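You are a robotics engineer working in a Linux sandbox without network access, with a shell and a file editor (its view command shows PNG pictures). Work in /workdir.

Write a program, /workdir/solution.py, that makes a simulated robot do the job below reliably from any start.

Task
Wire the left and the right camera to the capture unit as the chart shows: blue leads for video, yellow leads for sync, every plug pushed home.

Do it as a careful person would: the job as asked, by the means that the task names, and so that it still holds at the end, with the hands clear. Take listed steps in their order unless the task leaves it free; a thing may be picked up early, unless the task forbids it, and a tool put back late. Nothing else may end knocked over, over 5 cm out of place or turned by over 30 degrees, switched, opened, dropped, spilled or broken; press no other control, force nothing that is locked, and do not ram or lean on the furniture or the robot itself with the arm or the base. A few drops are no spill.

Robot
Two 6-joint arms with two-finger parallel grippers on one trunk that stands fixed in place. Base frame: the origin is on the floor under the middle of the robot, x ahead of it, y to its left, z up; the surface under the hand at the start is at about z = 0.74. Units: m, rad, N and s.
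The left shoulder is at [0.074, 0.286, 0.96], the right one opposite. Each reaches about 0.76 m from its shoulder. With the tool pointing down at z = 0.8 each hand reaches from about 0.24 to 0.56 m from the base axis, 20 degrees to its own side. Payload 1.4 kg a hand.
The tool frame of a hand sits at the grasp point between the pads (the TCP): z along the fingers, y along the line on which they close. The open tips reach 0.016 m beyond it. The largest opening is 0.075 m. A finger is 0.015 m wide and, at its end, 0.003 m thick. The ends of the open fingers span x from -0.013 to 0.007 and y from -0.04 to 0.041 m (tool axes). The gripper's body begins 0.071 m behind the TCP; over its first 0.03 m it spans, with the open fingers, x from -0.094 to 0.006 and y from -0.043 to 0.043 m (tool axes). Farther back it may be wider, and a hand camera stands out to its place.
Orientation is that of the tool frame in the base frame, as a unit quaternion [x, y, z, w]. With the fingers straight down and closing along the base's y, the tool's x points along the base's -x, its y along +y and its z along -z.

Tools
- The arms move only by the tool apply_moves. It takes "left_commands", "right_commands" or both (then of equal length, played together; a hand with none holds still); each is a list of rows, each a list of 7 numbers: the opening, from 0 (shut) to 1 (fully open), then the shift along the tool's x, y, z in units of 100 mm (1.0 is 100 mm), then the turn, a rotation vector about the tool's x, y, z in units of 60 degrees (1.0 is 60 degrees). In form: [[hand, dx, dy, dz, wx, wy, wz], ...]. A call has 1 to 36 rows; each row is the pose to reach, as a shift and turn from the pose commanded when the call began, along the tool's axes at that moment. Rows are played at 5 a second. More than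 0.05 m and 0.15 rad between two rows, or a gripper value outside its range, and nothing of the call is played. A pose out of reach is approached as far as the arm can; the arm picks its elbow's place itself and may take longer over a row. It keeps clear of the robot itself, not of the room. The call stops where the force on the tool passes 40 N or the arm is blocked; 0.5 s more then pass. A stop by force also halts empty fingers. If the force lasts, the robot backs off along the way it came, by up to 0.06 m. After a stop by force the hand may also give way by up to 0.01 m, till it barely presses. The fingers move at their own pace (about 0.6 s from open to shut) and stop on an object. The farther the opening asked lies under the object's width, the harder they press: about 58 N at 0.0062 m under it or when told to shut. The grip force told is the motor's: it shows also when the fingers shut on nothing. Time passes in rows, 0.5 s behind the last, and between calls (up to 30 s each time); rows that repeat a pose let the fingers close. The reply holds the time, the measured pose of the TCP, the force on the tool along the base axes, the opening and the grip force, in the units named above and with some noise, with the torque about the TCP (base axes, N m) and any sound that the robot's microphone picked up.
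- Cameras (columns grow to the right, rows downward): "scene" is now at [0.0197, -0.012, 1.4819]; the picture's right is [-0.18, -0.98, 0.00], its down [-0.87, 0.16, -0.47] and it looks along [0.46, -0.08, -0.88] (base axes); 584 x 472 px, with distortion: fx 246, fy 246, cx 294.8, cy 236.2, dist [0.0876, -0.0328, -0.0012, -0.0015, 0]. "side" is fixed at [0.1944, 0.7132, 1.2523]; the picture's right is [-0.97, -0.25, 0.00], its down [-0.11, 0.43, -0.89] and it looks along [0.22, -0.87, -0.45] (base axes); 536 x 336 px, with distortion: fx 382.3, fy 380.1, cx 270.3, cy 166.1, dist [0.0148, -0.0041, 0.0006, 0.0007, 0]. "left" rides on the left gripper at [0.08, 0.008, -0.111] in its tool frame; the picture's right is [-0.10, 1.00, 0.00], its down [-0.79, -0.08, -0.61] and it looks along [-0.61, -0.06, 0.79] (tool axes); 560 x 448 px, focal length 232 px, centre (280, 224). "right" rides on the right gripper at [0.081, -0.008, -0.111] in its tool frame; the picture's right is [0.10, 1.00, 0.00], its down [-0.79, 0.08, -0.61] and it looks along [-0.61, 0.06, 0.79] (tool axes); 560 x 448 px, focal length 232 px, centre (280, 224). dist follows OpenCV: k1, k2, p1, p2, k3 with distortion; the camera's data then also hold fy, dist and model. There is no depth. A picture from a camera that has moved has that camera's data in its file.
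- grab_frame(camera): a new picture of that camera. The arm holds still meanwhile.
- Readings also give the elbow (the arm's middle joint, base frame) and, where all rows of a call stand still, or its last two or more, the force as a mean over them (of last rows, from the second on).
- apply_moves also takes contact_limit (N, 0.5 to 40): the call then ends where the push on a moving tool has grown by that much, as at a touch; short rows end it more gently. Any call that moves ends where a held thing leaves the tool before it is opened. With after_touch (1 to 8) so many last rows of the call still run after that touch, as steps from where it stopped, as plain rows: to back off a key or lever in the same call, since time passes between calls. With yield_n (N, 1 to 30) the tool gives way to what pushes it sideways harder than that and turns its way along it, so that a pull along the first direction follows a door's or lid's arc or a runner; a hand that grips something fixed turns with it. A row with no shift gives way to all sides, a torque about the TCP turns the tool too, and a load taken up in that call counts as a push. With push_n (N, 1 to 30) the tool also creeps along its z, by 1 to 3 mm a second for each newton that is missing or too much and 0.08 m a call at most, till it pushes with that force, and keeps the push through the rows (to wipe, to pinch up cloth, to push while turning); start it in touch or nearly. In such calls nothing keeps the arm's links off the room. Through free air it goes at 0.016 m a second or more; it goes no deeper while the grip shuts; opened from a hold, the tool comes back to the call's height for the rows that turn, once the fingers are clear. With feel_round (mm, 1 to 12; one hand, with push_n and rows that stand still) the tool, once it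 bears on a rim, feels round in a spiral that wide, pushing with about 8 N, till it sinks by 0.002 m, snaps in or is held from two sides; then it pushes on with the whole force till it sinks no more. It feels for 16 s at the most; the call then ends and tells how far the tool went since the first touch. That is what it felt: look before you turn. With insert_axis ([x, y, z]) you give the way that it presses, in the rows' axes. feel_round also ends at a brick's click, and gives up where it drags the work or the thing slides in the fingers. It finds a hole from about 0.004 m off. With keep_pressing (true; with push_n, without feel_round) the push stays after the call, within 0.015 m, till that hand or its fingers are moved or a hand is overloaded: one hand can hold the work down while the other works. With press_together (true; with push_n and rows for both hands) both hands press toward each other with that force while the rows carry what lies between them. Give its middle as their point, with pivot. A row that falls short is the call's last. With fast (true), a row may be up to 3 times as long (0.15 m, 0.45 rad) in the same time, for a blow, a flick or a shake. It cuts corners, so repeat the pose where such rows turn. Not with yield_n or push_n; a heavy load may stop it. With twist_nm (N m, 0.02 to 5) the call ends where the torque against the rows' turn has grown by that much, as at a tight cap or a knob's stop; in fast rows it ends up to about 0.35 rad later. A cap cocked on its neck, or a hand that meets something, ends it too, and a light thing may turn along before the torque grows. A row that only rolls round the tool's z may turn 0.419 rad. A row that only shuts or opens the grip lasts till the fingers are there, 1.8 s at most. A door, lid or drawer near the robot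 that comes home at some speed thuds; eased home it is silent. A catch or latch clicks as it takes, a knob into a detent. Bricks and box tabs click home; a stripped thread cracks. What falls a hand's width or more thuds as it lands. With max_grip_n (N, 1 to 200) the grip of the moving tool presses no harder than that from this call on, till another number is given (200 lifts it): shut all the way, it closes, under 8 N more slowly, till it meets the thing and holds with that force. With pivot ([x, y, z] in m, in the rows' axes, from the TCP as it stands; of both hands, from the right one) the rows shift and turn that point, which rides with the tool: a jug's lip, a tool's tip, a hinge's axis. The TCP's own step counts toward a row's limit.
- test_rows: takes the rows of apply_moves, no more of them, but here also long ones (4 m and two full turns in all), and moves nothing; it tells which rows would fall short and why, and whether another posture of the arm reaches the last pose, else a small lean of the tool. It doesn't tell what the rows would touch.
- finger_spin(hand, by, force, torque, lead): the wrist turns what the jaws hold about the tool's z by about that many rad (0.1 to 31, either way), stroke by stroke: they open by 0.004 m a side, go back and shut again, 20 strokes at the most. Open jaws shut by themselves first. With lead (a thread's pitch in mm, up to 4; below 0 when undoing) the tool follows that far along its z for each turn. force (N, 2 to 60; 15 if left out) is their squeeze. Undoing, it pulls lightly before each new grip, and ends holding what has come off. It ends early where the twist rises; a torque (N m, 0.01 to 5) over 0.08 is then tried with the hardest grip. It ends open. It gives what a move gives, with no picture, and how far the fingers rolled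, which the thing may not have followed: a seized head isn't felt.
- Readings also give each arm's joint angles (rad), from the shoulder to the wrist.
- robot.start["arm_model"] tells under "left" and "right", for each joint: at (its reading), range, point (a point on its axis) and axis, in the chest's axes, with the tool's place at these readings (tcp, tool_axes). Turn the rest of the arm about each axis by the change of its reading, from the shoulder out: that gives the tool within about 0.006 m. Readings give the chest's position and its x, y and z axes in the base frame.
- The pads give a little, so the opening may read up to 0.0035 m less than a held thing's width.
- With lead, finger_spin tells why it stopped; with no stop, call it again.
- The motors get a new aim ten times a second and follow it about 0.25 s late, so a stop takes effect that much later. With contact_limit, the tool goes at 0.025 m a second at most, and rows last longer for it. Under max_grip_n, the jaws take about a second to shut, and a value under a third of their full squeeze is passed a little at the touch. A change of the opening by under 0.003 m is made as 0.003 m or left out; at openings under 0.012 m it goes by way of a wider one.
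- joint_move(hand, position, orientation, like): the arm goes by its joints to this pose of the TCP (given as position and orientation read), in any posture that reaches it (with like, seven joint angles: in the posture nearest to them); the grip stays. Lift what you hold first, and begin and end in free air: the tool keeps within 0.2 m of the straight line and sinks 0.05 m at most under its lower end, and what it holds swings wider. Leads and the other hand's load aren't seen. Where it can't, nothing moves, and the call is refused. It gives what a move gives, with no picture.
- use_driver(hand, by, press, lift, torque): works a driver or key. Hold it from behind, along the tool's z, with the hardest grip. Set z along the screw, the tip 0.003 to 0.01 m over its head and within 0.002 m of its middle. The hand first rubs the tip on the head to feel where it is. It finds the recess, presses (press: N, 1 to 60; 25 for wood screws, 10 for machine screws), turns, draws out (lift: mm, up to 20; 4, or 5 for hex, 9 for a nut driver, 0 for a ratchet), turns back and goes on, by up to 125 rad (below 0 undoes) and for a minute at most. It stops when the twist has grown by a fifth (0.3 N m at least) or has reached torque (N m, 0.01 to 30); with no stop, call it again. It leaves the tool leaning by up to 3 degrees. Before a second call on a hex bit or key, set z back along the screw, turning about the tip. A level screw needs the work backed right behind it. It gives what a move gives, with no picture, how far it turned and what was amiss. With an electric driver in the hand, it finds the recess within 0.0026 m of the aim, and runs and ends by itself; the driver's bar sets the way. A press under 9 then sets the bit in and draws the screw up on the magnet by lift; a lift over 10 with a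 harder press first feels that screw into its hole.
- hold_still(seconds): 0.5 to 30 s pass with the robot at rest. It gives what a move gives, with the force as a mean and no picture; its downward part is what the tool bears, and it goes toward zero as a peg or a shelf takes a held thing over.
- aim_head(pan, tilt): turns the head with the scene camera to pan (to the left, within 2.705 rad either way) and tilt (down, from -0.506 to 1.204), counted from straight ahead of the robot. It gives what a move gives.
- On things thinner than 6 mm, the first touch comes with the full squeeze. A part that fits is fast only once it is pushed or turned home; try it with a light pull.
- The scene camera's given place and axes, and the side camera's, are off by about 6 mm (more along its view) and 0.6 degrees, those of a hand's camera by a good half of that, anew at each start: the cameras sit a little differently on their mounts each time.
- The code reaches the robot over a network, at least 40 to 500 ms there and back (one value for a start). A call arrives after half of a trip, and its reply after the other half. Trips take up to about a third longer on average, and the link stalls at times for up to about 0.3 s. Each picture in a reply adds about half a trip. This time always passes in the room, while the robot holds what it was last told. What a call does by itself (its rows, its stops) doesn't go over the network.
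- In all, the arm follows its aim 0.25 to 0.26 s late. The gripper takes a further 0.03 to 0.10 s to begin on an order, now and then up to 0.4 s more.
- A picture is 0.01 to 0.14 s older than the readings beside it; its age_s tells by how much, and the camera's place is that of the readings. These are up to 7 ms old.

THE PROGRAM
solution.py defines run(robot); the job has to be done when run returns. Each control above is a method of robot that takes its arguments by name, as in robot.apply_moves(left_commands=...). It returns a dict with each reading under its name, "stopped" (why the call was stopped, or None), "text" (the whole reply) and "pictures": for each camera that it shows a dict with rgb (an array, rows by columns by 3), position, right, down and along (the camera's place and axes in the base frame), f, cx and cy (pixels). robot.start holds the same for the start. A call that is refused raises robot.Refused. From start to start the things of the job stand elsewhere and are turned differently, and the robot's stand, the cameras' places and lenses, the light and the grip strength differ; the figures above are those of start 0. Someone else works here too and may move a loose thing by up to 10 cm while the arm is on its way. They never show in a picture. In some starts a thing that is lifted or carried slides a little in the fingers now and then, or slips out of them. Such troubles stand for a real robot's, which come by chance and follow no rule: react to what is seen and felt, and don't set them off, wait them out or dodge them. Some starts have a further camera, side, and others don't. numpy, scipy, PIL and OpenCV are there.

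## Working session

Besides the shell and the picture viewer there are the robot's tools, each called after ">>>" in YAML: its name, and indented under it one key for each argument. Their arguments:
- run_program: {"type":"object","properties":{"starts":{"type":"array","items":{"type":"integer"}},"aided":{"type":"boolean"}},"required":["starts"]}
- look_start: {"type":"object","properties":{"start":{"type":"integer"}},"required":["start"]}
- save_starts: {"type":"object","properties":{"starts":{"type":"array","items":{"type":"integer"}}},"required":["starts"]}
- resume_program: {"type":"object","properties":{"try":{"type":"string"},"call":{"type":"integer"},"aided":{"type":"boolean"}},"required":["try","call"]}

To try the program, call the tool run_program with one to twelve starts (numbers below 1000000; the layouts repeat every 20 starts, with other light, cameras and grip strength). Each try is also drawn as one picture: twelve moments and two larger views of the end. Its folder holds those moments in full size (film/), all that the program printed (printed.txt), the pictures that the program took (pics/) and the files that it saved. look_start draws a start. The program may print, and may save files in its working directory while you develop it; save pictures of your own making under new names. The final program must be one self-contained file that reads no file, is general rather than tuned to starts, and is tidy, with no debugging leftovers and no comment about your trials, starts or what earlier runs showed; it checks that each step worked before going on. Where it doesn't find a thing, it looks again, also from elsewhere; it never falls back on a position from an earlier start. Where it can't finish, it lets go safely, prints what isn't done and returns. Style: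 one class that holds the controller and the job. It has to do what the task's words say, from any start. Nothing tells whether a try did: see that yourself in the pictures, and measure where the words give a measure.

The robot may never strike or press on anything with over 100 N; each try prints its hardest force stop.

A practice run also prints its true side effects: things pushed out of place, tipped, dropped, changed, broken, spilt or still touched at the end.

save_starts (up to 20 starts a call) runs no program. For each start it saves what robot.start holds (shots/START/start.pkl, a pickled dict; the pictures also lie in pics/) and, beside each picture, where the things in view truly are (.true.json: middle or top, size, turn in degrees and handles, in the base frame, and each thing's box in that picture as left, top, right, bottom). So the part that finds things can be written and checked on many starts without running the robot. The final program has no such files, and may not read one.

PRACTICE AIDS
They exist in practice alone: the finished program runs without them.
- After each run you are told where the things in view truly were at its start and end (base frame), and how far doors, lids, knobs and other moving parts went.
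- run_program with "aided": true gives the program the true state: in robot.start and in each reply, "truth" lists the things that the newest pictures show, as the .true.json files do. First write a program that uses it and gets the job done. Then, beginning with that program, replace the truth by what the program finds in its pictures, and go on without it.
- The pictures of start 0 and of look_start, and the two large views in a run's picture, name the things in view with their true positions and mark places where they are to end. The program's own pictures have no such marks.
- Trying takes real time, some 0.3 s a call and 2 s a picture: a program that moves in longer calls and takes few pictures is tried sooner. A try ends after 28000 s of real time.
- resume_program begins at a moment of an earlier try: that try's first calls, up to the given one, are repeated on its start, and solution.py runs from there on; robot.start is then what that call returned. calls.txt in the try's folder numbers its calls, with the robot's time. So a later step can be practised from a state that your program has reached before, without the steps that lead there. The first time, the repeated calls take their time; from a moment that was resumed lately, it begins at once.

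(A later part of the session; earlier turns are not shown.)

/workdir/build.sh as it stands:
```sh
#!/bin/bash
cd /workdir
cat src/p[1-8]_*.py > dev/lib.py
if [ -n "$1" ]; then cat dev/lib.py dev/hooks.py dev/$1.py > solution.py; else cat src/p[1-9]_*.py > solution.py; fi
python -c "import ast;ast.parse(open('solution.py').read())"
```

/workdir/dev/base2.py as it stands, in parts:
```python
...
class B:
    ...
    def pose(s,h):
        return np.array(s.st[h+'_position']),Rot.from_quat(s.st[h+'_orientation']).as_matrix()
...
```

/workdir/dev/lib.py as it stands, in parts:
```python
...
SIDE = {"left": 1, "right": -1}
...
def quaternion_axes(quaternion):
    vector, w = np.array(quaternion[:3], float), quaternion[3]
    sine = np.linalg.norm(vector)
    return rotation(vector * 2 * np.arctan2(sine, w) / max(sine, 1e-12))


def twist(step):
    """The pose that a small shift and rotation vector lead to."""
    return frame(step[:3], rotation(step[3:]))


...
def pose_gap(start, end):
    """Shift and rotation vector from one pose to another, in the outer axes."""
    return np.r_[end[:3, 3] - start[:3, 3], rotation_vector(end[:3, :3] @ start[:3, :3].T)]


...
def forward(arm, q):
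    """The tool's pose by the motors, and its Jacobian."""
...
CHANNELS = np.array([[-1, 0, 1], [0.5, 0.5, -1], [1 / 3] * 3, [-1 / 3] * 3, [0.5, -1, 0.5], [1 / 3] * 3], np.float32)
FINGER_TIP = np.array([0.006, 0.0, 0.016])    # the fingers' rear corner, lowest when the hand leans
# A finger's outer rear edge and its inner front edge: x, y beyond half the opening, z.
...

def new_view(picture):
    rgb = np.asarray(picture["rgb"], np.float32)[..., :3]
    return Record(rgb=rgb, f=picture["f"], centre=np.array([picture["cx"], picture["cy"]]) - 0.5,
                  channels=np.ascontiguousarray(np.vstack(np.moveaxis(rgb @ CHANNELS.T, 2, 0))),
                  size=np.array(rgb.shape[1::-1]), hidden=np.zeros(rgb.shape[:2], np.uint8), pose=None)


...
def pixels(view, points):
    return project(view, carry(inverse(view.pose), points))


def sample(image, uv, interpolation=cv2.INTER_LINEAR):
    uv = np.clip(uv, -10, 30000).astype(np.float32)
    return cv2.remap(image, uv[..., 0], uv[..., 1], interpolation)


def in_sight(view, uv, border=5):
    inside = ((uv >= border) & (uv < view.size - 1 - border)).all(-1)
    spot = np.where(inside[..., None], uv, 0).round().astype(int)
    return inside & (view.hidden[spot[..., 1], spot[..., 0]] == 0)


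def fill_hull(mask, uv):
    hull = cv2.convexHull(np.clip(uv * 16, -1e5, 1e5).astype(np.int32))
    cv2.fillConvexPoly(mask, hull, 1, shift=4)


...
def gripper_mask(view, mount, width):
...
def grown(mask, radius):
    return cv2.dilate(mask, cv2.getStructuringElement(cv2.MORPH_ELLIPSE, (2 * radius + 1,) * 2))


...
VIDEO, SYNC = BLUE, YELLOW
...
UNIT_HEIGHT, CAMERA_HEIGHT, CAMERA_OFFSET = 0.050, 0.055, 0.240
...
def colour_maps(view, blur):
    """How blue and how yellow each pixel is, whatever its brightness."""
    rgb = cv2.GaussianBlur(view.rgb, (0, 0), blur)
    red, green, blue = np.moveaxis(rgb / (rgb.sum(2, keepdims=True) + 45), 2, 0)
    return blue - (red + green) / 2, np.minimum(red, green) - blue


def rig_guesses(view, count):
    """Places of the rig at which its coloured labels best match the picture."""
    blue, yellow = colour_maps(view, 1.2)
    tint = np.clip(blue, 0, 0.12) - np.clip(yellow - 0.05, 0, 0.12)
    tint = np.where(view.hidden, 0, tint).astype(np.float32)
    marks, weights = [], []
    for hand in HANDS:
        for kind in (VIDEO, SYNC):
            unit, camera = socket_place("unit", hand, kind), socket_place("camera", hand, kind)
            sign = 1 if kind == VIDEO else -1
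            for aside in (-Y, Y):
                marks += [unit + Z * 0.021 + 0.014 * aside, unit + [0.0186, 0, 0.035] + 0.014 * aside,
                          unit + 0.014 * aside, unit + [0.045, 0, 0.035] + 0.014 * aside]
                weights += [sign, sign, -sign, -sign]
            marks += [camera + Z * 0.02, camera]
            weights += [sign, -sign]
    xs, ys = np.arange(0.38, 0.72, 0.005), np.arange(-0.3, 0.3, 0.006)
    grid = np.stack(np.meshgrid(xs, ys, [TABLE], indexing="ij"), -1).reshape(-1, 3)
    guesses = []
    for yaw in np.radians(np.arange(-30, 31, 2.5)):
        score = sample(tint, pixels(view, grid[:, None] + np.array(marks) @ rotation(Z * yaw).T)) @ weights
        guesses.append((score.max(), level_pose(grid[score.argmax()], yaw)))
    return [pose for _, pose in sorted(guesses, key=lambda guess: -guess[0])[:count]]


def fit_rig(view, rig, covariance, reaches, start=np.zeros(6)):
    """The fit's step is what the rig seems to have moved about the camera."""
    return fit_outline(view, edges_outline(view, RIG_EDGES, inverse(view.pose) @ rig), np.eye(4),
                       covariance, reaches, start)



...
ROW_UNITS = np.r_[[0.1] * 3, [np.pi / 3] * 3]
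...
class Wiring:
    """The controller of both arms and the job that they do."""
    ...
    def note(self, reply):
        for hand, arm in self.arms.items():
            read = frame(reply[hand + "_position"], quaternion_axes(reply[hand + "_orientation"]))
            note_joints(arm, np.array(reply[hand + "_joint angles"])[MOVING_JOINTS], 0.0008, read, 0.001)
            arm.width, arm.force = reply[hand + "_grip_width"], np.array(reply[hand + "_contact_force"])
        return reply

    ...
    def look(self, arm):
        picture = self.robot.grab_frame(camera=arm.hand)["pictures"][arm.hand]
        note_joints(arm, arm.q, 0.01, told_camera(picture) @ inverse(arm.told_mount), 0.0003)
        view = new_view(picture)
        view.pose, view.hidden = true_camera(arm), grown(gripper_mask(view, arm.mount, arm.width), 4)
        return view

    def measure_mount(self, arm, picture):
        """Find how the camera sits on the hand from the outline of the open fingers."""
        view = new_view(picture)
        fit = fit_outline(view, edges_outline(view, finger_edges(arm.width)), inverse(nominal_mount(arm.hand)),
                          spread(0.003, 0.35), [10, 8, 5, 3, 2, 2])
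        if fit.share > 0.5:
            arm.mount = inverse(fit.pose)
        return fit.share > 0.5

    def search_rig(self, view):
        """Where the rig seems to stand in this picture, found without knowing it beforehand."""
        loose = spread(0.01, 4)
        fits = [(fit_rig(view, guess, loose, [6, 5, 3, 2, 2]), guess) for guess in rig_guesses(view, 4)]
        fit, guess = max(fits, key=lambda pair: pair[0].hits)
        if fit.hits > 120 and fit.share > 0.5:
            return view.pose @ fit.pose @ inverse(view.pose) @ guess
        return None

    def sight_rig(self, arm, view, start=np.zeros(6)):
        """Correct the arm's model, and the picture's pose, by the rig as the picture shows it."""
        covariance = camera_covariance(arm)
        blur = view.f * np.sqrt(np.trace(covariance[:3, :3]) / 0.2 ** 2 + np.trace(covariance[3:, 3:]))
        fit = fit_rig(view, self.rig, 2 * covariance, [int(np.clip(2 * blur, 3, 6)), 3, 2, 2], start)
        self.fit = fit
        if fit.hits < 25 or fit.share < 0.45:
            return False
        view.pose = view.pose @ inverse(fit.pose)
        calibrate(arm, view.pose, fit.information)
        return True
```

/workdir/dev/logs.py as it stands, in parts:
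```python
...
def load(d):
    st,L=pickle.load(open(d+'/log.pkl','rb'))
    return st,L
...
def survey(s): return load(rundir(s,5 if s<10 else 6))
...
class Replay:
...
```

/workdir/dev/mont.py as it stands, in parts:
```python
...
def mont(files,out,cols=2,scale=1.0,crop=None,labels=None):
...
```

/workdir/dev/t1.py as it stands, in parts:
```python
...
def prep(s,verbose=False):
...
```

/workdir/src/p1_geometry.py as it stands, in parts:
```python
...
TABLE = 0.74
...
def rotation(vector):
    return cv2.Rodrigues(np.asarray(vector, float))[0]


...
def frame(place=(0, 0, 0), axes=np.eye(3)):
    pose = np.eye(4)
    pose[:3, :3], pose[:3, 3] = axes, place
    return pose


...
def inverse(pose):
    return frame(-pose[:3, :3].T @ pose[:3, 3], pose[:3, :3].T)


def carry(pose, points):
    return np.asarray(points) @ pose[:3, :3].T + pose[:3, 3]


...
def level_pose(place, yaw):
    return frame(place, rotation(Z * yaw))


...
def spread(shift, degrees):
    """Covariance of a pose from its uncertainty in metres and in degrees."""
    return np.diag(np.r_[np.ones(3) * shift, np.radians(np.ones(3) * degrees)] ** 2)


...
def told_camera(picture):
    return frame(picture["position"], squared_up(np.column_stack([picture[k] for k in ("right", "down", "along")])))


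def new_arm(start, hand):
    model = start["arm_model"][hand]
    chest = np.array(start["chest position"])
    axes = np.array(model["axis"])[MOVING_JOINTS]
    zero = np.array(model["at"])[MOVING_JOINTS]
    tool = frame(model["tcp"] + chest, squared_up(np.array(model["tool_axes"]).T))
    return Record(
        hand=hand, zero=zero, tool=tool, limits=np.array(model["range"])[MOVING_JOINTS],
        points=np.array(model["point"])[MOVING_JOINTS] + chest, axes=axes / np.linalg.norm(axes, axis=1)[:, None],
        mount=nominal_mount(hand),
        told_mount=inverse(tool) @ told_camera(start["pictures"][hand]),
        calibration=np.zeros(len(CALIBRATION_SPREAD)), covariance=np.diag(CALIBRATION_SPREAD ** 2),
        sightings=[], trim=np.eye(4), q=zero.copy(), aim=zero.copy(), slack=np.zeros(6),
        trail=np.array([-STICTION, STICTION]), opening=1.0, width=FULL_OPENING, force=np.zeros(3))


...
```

View /workdir/view/a.png

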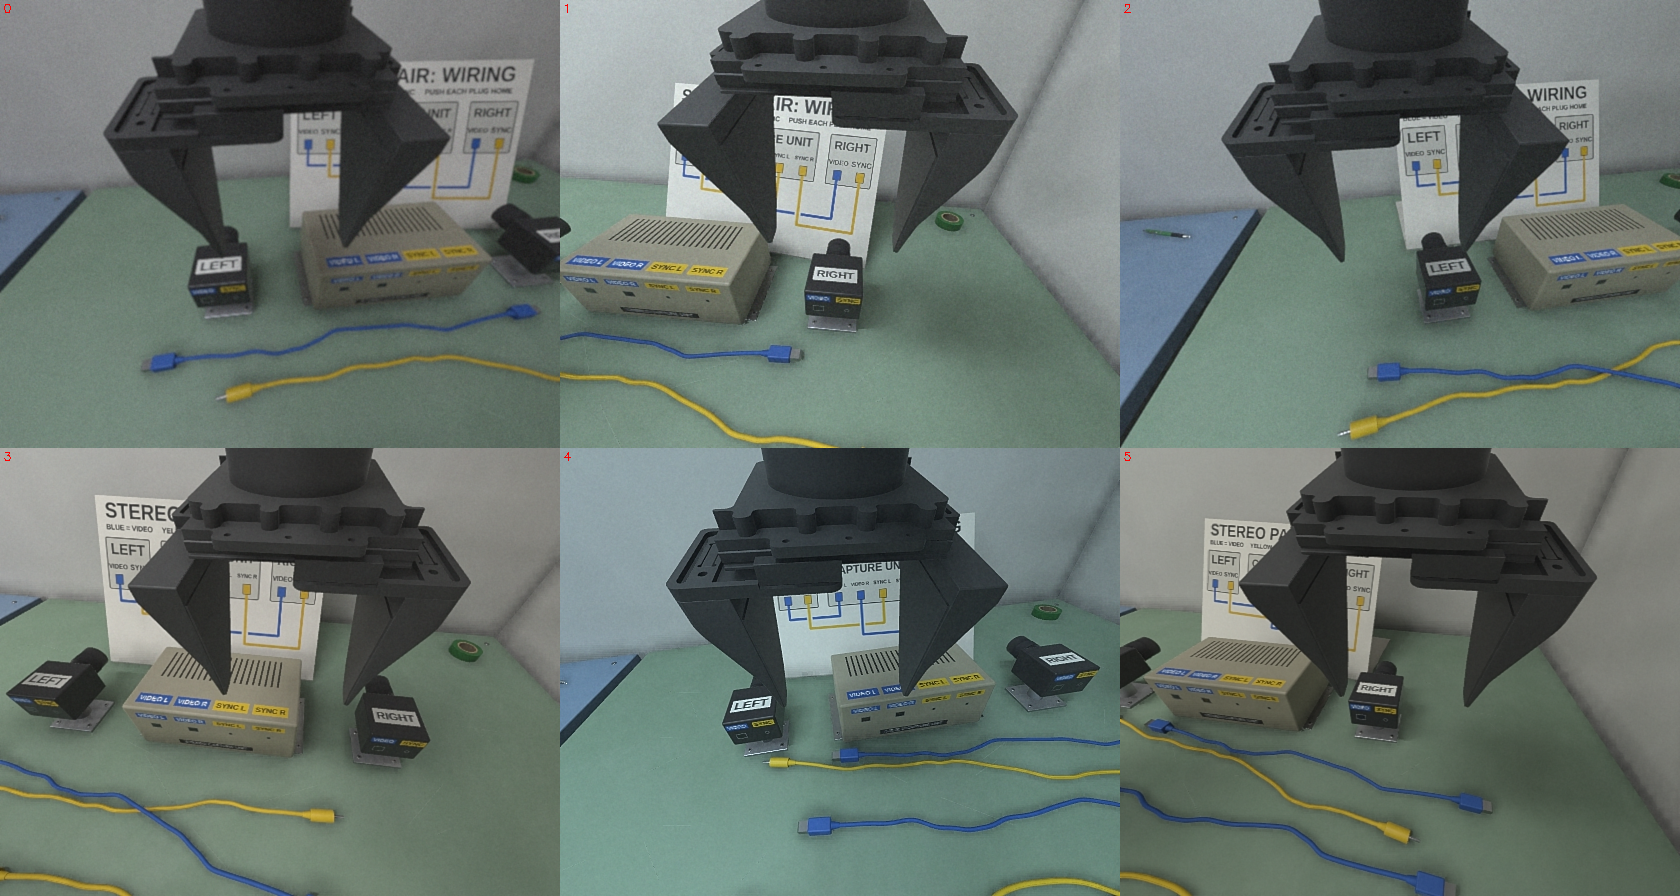

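```bash
cd /workdir; python - <<'E'
s=open('src/p2_vision.py').read()
s=s.replace('''def new_view(picture):
    rgb = np.asarray(picture["rgb"], np.float32)[..., :3]
''','''def new_view(picture, gains=1.0):
    rgb = np.asarray(picture["rgb"], np.float32)[..., :3] * np.float32(gains)
''')
s=s.replace('''def fill_hull(''','''def colour_gains(view):
    """Gains that give the table its usual green, and so undo the camera's colour cast."""
    uv = pixels(view, np.stack(np.meshgrid(np.arange(0.24, 0.5, 0.01), np.arange(-0.45, 0.45, 0.01), [TABLE]), -1))
    columns, rows = uv[in_sight(view, uv)].astype(int).T
    return TABLE_COLOUR / np.median(view.rgb[rows, columns], axis=0)


def fill_hull(''')
s=s.replace('FINGER_TIP =','TABLE_COLOUR = np.array([105, 121, 106])\nFINGER_TIP =')
s=s.replace('''def rig_guesses(view, count):
    """Places of the rig at which its coloured labels best match the picture."""''','''def rig_guesses(view, tilt, count):
    """Places of the rig at which its coloured labels best match the picture, if the camera is off by this tilt."""''')
s=s.replace('''    guesses = []
    for yaw in np.radians(np.arange(-30, 31, 2.5)):
        score = sample(tint, pixels(view, grid[:, None] + np.array(marks) @ rotation(Z * yaw).T)) @ weights
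        guesses.append((score.max(), level_pose(grid[score.argmax()], yaw)))
''','''    tilted = frame(view.pose[:3, 3], rotation(tilt)) @ frame(-view.pose[:3, 3])
    guesses = []
    for yaw in np.radians(np.arange(-24, 25, 3)):
        spots = carry(tilted, grid[:, None] + np.array(marks) @ rotation(Z * yaw).T)
        score = sample(tint, pixels(view, spots)) @ weights
        guesses.append((score.max(), tilted @ level_pose(grid[score.argmax()], yaw)))
''')
open('src/p2_vision.py','w').write(s)
s=open('src/p5_motion.py').read()
s=s.replace('''        view = new_view(picture)
        view.pose, view.hidden''','''        view = new_view(picture, arm.gains)
        view.pose, view.hidden''')
s=s.replace('''        if fit.share > 0.5:
            arm.mount = inverse(fit.pose)
''','''        if fit.share > 0.5:
            arm.mount = inverse(fit.pose)
        view.pose, view.hidden = told_camera(picture), grown(gripper_mask(view, arm.mount, arm.width), 8)
        arm.gains = colour_gains(view)
''')
i=s.index('        loose = spread(0.01, 4)'); j=s.index('    def sight_rig')
s=s[:i]+'''        for roll, pitch in ((0, 0), (1, 0), (-1, 0), (0, 1), (0, -1), (1, 1), (1, -1), (-1, 1), (-1, -1)):
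            fits = [(fit_rig(view, guess, spread(0.01, 4), [6, 5, 3, 2, 2]), guess)
                    for guess in rig_guesses(view, np.radians([5.0 * roll, 5.0 * pitch, 0]), 4)]
            fit, guess = max(fits, key=lambda pair: pair[0].hits)
            if fit.hits > 150 and fit.share > 0.65:
                return view.pose @ fit.pose @ inverse(view.pose) @ guess
        return None

'''+s[j:]
open('src/p5_motion.py','w').write(s)
s=open('src/p1_geometry.py').read()
s=s.replace("force=np.zeros(3))","force=np.zeros(3),\n        gains=np.ones(3))")
open('src/p1_geometry.py','w').write(s)
E
cat > src/p3_leads.py <<'E'


# ---------------------------------------------------------------- the leads
# A plug's frame lies on its axis at the front of its body; x points to the tip.

BODY_LENGTH, BOOT_LENGTH, NOSE_LENGTH, PLUG_HEIGHT = 0.028, 0.010, 0.013, 0.007
PLUG_WIDTH = {VIDEO: 0.016, SYNC: 0.014}
MAP_CORNER, MAP_STEP, MAP_SHAPE = np.array([0.12, -0.62]), 0.002, (280, 620)
# Boxes in the rig's frame: the unit, the cameras' bodies and their stands.
RIG_BOXES = [np.array([[0, -0.11, 0], [0.15, 0.11, 0.086]])] + [
    np.array(box) + Y * side * CAMERA_OFFSET for side in (1, -1)
    for box in ([[0, -0.036, 0.035], [0.10, 0.036, 0.086]], [[0.0, -0.036, 0], [0.07, 0.036, 0.006]])]


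def box_corners(box):
    return np.stack(np.meshgrid(*np.transpose(box)), -1).reshape(-1, 3)


def map_points(height):
    return np.dstack([np.moveaxis(np.indices(MAP_SHAPE), 0, 2) * MAP_STEP + MAP_CORNER, np.full(MAP_SHAPE, height)])


def map_values(image, points):
    return sample(image, np.atleast_2d((points[..., :2] - MAP_CORNER) / MAP_STEP)[None, ..., ::-1].reshape(
        -1, points.shape[-2], 2)).reshape(points.shape[:-1])


def lead_colours(view):
    """For each kind of lead, how much of each pixel has its colour."""
    blue, yellow = colour_maps(view, 0.6)
    return {VIDEO: np.clip((blue - 0.02) / 0.14, 0, 1), SYNC: np.clip((yellow - 0.05) / 0.14, 0, 1)}


def table_map(views, height):
    """The leads' colours on the table seen from above, each place from the pictures that show it best."""
    points = map_points(TABLE + height)
    total, colours = np.zeros(MAP_SHAPE, np.float32), {VIDEO: 0, SYNC: 0}
    for view in views:
        uv, sight = pixels(view, points), view.pose[:3, 3] - points
        clear = cv2.erode(in_sight(view, uv, 2).astype(np.float32), np.ones((3, 3)))
        weight = clear * cv2.blur(clear, (9, 9)) ** 4 * (0.3 * sight[..., 2] / (sight ** 2).sum(2)) ** 8
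        total = total + weight
        colours = {kind: colours[kind] + weight * sample(tint, uv) for kind, tint in lead_colours(view).items()}
    colours = {kind: (tint / (total + 1e-12)).astype(np.float32) for kind, tint in colours.items()}
    for tint in colours.values():
        wide = cv2.morphologyEx((tint > 0.15).astype(np.uint8), cv2.MORPH_OPEN, np.ones((25, 25)))
        tint[grown(wide, 12) > 0] = 0
    return Record(colours=colours, seen=(total > 1e-7).astype(np.float32))


def patch(back, front, inner, outer):
    """Points of two strips that lie along a plug, mirrored about its axis."""
    across = np.linspace(inner, outer, 3)
    return np.stack(np.meshgrid(np.linspace(back, front, 7), np.r_[across, -across], [0]), -1).reshape(-1, 3)


def plug_guesses(tint):
    """Poses at which a map shows a thick coloured end with a thin tail, the best first."""
    thick = cv2.blur(tint, (5, 5))
    spots = map_points(TABLE + PLUG_HEIGHT)[thick > 0.7]
    if not 0 < len(spots) < 30000:
        return []
    parts = [(patch(-0.011, 0.011, 0.001, 0.0045), 1.0), (patch(-0.036, -0.018, 0, 0.001), 0.4),
             (patch(0.019, 0.030, 0.001, 0.006), -0.7), (patch(-0.040, -0.026, 0.007, 0.011), -0.4),
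             (patch(-0.010, 0.010, 0.014, 0.018), -0.3)]
    yaws = np.radians(np.arange(0, 360, 6))
    scores = np.array([sum(weight * map_values(tint, spots[:, None] + part @ rotation(Z * yaw).T).mean(1)
                           for part, weight in parts) for yaw in yaws])
    guesses = []
    for i in np.argsort(-scores.max(0)):
        if scores[:, i].max() > 0.6 and all(np.linalg.norm(spots[i] - other) > 0.014 for other, _, _ in guesses):
            guesses.append((spots[i], yaws[scores[:, i].argmax()], scores[:, i].max()))
    return [(level_pose(spot, yaw) @ frame(X * BODY_LENGTH / 2), score) for spot, yaw, score in guesses]
E
./build.sh x_survey; cat > dev/t2.py <<'E'
from t1 import *
import pickle
D={}
for s in range(20):
    w,V=prep(s,s==3)
    views=[]
    for a,v,q,sl,e in V:
        del v.channels
        v.rgb=v.rgb.astype(np.float16); views.append(v)
    T={}
    for a,v,q,sl,e in V:
        pass
    import json,glob
    things={}
    for f in glob.glob(f'shots/{s}/pics/*.true.json'):
        for t in json.load(open(f))['things']: things[tuple(t['centre'])]=t
    pickle.dump((w.rig,w.arms,views,list(things.values())),open(f'dev/cache{s}.pkl','wb'))
E
python dev/t2.py; cat > dev/t3.py <<'E'
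import sys,time,pickle; sys.path.insert(0,'/workdir/dev')
from lib import *; from mont import mont
np.set_printoptions(precision=3,suppress=True,linewidth=200)
def cache(s):
    rig,arms,views,T=pickle.load(open(f'/workdir/dev/cache{s}.pkl','rb'))
    for v in views:
        v.rgb=v.rgb.astype(np.float32); v.channels=np.ascontiguousarray(np.vstack(np.moveaxis(v.rgb @ CHANNELS.T, 2, 0)))
        for b in RIG_BOXES: 
            m=np.zeros_like(v.hidden); fill_hull(m,pixels(v,carry(rig,box_corners(b)))); v.hidden|=grown(m,2)
    return rig,arms,views,T
def draw(M):
    im=np.dstack([M.colours[VIDEO]*255,M.colours[SYNC]*220+M.colours[VIDEO]*110,M.colours[SYNC]*255])+(1-M.seen[...,None])*70
    return np.ascontiguousarray(np.clip(im,0,255).astype(np.uint8))
def mp(p): return tuple(((p[:2]-MAP_CORNER)/MAP_STEP).round().astype(int)[::-1].tolist())
if __name__=='__main__':
  ims=[]
  for s in range(20):
    rig,arms,views,T=cache(s); t=time.time()
    M=table_map(views[:4],0.005); im=draw(M); o=[]
    for k in (VIDEO,SYNC):
        G=plug_guesses(M.colours[k]); o.append(np.array([g[1] for g in G][:7]).round(2))
        for P,sc in G[:4]: cv2.arrowedLine(im,mp(P[:3,3]-P[:3,0]*.014),mp(P[:3,3]+P[:3,0]*.03),(0,0,255),1,tipLength=.3)
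    print(s,*o,'%.1f'%(time.time()-t)); ims.append(im[::-1,::-1])
  mont(ims[:12],'view/a.png',cols=3);mont(ims[12:],'view/b.png',cols=3)
E
python dev/t3.py
```

```text
3 [ 0.489 -0.107] 1.7 l1 367/0.96 11.1/1.7 | r1 509/0.95 18.0/7.4 | l1 344/0.99 1.8/0.9 | r1 480/0.99 4.6/0.5 | l1 295/0.98 1.8/0.2 | r1 395/0.96 3.2/0.5 | l1 367/0.92 0.7/0.3 | r1 234/0.94 2.5/0.4
0 [1.39 1.38 1.37 1.37 0.96 0.95 0.94] [1.37 1.37 1.37 1.37 0.98 0.93 0.91] 0.4
1 [1.38 1.38 1.38 1.34 0.99 0.97 0.89] [1.35 1.35 1.34 1.31 0.92 0.9  0.9 ] 0.4
2 [1.38 1.37 1.37 1.34 1.01 0.98 0.9 ] [1.38 1.37 1.36 1.07 1.04 0.97 0.95] 0.4
3 [1.38 1.38 1.38 1.37 0.94 0.93 0.93] [1.36 1.36 1.36 1.35 0.93 0.92 0.92] 0.3
4 [1.39 1.39 1.38 1.37 1.   0.99 0.98] [1.38 1.38 1.36 1.35 0.94 0.92 0.91] 0.3
5 [1.38 1.38 1.37 1.37 0.99 0.95 0.94] [1.36 1.35 1.33 1.3  0.99 0.98 0.97] 0.4
6 [1.39 1.38 1.37 1.35 1.   0.98 0.94] [1.37 1.35 1.34 1.31 0.94 0.9  0.9 ] 0.4
7 [1.39 1.39 1.38 1.36 0.98 0.94 0.92] [1.38 1.37 1.36 1.35 0.98 0.97 0.92] 0.3
8 [1.39 1.39 1.38 1.37 1.   1.   0.97] [1.38 1.38 1.36 1.33 0.97 0.95 0.92] 0.4
9 [1.38 1.38 1.37 1.37 1.04 0.94 0.91] [1.37 1.37 1.35 1.34 0.97 0.95 0.93] 0.4
10 [1.39 1.39 1.38 1.37 0.96 0.96 0.96] [1.38 1.38 1.38 1.35 0.94 0.92 0.92] 0.4
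11 [1.39 1.38 1.38 1.38 1.01 1.   0.99] [1.38 1.37 1.37 1.35 1.01 1.   0.98] 0.4
12 [1.39 1.38 1.38 1.37 0.98 0.96 0.94] [1.36 1.36 1.35 1.33 0.94 0.93 0.91] 0.4
13 [1.39 1.39 1.38 1.37 1.03 0.96 0.92] [1.38 1.38 1.35 1.33 0.95 0.95 0.91] 0.3
14 [1.39 1.38 1.38 1.37 1.02 0.95 0.95] [1.38 1.37 1.37 1.37 1.08 1.08 0.98] 0.4
15 [1.39 1.39 1.38 1.37 1.08 1.02 0.93] [1.35 1.33 1.29 1.15 1.08 0.95 0.94] 0.4
16 [1.39 1.38 1.38 1.37 0.95 0.94 0.93] [1.38 1.36 1.36 1.34 0.97 0.96 0.94] 0.4
17 [1.38 1.38 1.37 1.26 0.98 0.96 0.91] [1.38 1.38 1.37 1.36 0.97 0.97 0.94] 0.3
18 [1.39 1.38 1.37 1.36 1.01 1.   0.92] [1.37 1.36 1.36 1.35 0.94 0.93 0.91] 0.4
19 [1.39 1.38 1.37 1.36 0.97 0.95 0.95] [1.37 1.35 1.34 1.33 0.98 0.94 0.92] 0.4
```

View /workdir/view/a.png

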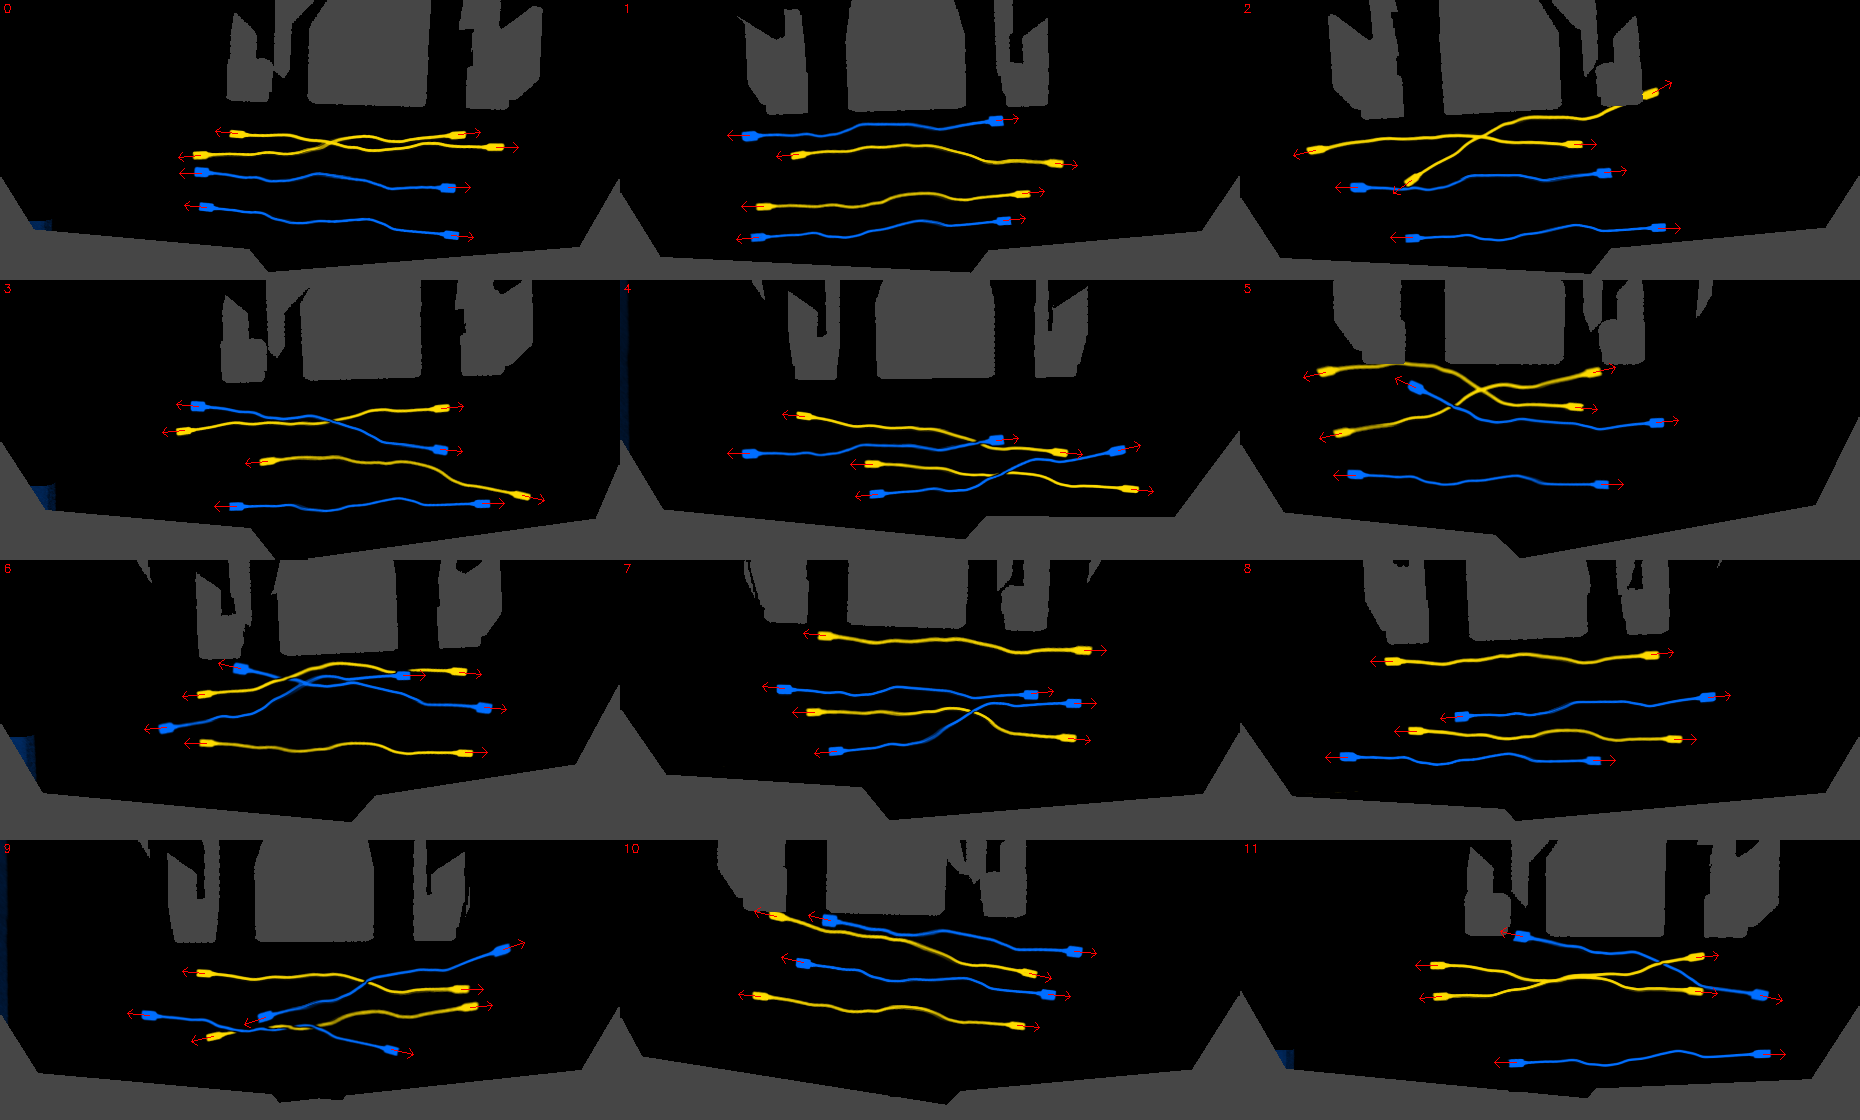

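View /workdir/view/b.png

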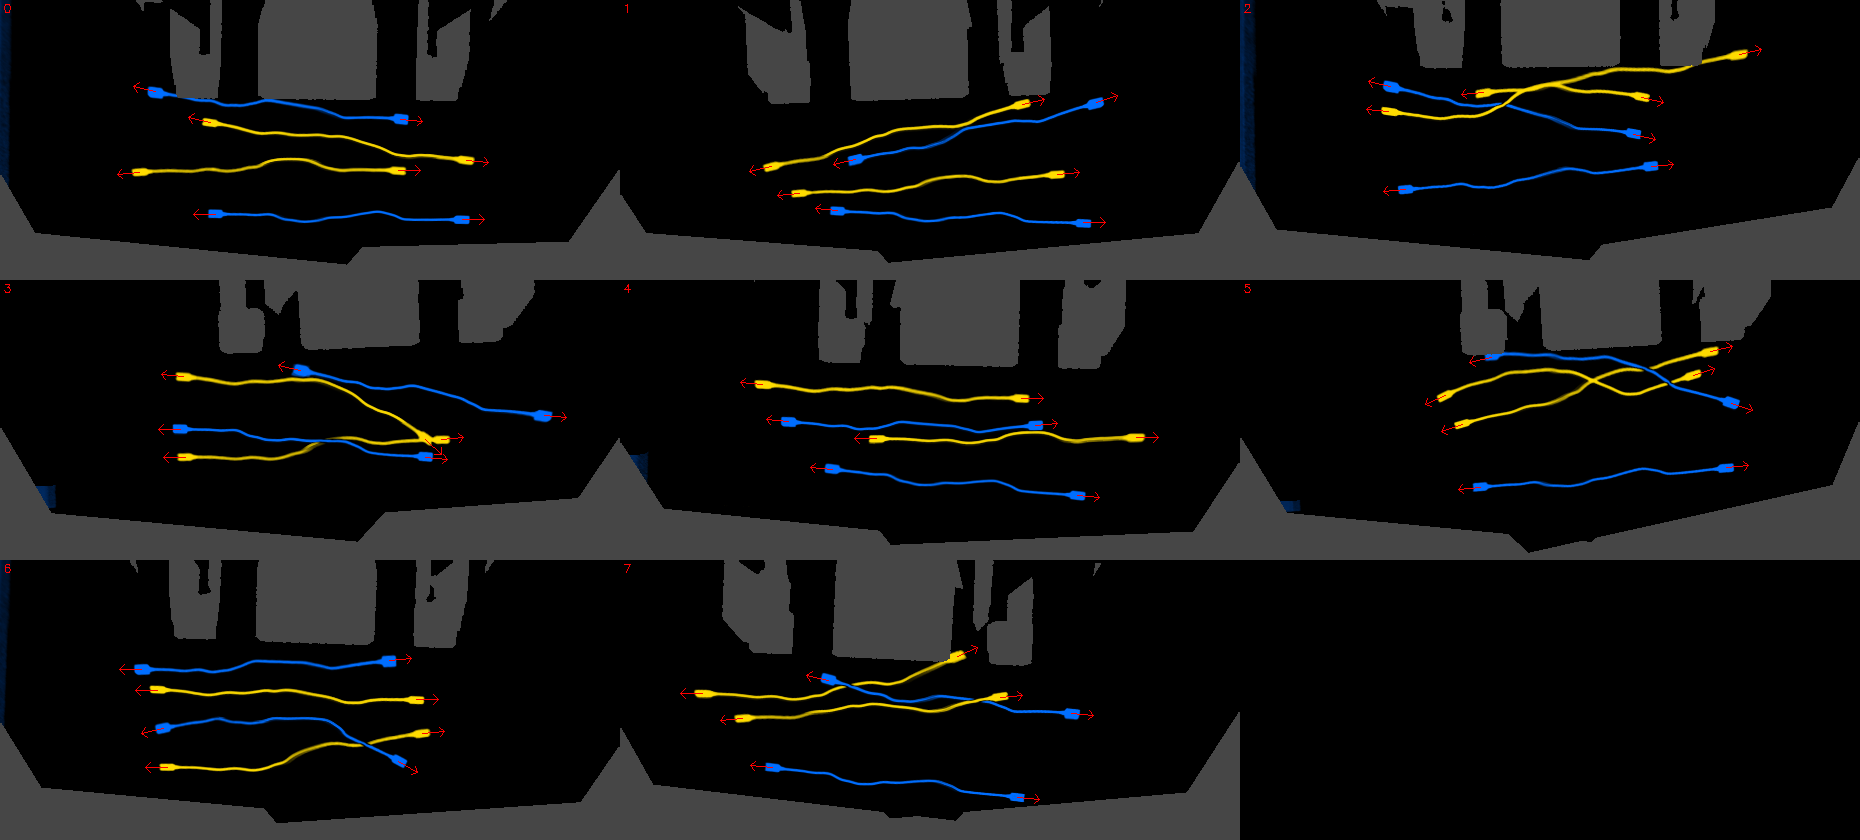

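```bash
cd /workdir; cat > dev/t4.py <<'E'
import sys; sys.path.insert(0,'/workdir/dev')
from lib import *; from logs import *
np.set_printoptions(precision=0,suppress=True,linewidth=200)
def nom_ik(a,T,q):
    q=q.copy()
    for _ in range(30):
        P,J=forward(a,q); e=pose_gap(P,T); d=np.linalg.solve(J,e); q+=d/max(1,abs(d).max()/.3)
    return q
rows=[]
for s in range(20):
    st,L=survey(s); R=Replay(st,L); w=Wiring(R); cmd={}
    for i,e in enumerate(L):
        if e[0]=='joint_move':
            cmd[e[1]['hand']]=frame(e[1]['position'],quaternion_axes(e[1]['orientation'])); w.note(e[2])
        elif e[0]=='apply_moves':
            h=[k for k in e[1] if 'commands' in k][0][:-9]; a=w.arms[h]; q0=a.q.copy()
            r=np.array(e[1][h+'_commands']); prev=cmd[h]@twist(r[-3,1:]*ROW_UNITS); cmd[h]=cmd[h]@twist(r[-1,1:]*ROW_UNITS)
            w.note(e[2]); aim=nom_ik(a,cmd[h],a.q); q1=a.q.copy(); vel=aim-nom_ik(a,prev,a.q)
            R.i=i+1; w.look(a)
            rows.append((s,SIDE[h],*(a.q-q0),*(aim-q1),*(aim-a.q),*vel))
D=np.array(rows)
for j in range(6):
    mv,t1,t2,vel=D[:,2+j],D[:,8+j],D[:,14+j],D[:,20+j]
    for sg in (1,-1):
        m=mv*sg>0.03
        if m.sum(): print(j,sg,m.sum(),'reply',np.percentile(t1[m]*1e3,[5,25,50,75,95]),'picture',np.percentile(t2[m]*1e3,[5,25,50,75,95]))
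for s in (0,3,5,8):
  for sd in (1,-1):
    m=(D[:,0]==s)&(D[:,1]==sd)
    for r in D[m]: print(s,sd,r[2:8]*1e3,r[14:20]*1e3)
E
python dev/t4.py
```

```text
0 1 49 reply [-1.  2.  5.  6.  9.] picture [-1.  2.  5.  7.  9.]
0 -1 70 reply [-12.  -7.  -5.  -3.  -0.] picture [-11.  -7.  -4.  -2.   1.]
1 1 44 reply [13. 16. 19. 23. 30.] picture [12. 16. 19. 22. 30.]
1 -1 72 reply [-34. -28. -25. -20. -14.] picture [-33. -28. -26. -20. -14.]
2 1 114 reply [ 6. 11. 15. 19. 23.] picture [ 6. 12. 15. 19. 24.]
2 -1 41 reply [-40. -28. -23. -16.  -8.] picture [-39. -28. -22. -17.  -6.]
3 -1 138 reply [-33. -28. -24. -20. -14.] picture [-32. -27. -22. -19. -12.]
4 1 80 reply [13. 16. 18. 19. 21.] picture [12. 15. 17. 19. 21.]
4 -1 40 reply [-23. -21. -18. -15. -12.] picture [-23. -20. -17. -14. -12.]
5 1 49 reply [ 9. 12. 15. 17. 20.] picture [ 8. 11. 15. 17. 20.]
5 -1 70 reply [-22. -19. -16. -13. -10.] picture [-20. -17. -15. -13.  -9.]
0 1 [-531. -265.  336.  -58.  -22. -508.] [ -0. -18.  17. -24. -15. -12.]
0 1 [   6.  253. -255. -229.   78.   -8.] [ 14.  19. -22. -23.  17. -13.]
0 1 [ 190. -167.  467. -610.  185.  117.] [  7. -27.  12. -22.  16.  16.]
0 1 [-187.    2.  324. -379. -257. -372.] [ -7.  14.  18. -28. -13. -13.]
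0 -1 [ 66. -60.  84. -12.   8.  71.] [  7. -21.   9. -18.  15.  14.]
0 -1 [ -11.  256. -265. -222.   66.  -20.] [ -7.  16. -21. -20.  17. -14.]
0 -1 [ 193. -163.  443. -597.  187.  125.] [  3. -34.  26. -32.  14.  10.]
0 -1 [-194.  -16.  358. -392. -259. -383.] [ -1.  23.  15. -32. -14.  -6.]
3 1 [-504. -214.  282.  -60.  -16. -482.] [ -6. -19.   3. -11. -18. -17.]
3 1 [   2.  243. -251. -217.   74.  -18.] [ -7.  30. -41. -10.  19. -13.]
3 1 [ 195. -154.  431. -594.  181.  126.] [ -2. -30.  15. -19.  23.  11.]
3 1 [-195.    3.  338. -379. -250. -378.] [ -5.  20.  19. -32. -19. -13.]
3 -1 [ 212.  137. -111.    4.   18.  211.] [  2.  16. -22.  26.  20.  16.]
3 -1 [ -16.  217. -264. -238.   73.  -17.] [ -9.  17. -17. -19.  19. -14.]
3 -1 [ 185. -158.  471. -602.  183.  127.] [  3. -35.  21. -21.  17.  10.]
3 -1 [-184.   -1.  336. -379. -250. -376.] [ -8.  16.  19. -31. -20. -17.]
5 1 [128.  43. -12.   2.  21. 131.] [  7.  16. -28.  -3.  19.  20.]
5 1 [ -16.  214. -269. -236.   70.  -12.] [ -5.  20. -18. -22.  22. -16.]
5 1 [ 187. -160.  469. -602.  184.  121.] [  9. -28.  20. -20.  21.  19.]
5 1 [-184.    9.  327. -365. -255. -376.] [ -4.  15.  21. -31. -14. -14.]
5 -1 [682. -40.  29. -29. -28. 667.] [  1. -22.  16. -24. -11.   9.]
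5 -1 [ -13.  243. -250. -230.   83.  -23.] [-14.  27. -30. -22.  16. -16.]
5 -1 [ 181. -156.  455. -607.  183.  114.] [  3. -30.  11. -21.  14.  12.]
5 -1 [-190.    7.  326. -373. -250. -379.] [ -7.  18.  17. -32. -17.  -8.]
8 1 [-219.  -98.  108.  -16.   15. -199.] [  1.  -6.   8. -21.  16. -10.]
8 1 [  14.  268. -265. -225.   64.   -4.] [  7.  16. -22. -21.  21. -13.]
8 1 [ 173. -161.  455. -607.  192.  120.] [  8. -26.  13. -20.  15.  10.]
8 1 [-180.  -20.  351. -385. -253. -373.] [ -3.  21.   1. -15. -21. -16.]
8 -1 [-292. -219.  271.  -40.   24. -276.] [ -6. -22.  18. -27.  12. -13.]
8 -1 [  13.  244. -235. -251.   61.   -6.] [  3.  24. -41.  -7.  12. -15.]
8 -1 [ 172. -163.  453. -583.  177.  116.] [  5. -34.  11. -12.  19.  15.]
8 -1 [-185.   14.  318. -384. -252. -375.] [ -3.   4.  19. -17. -11. -13.]
```

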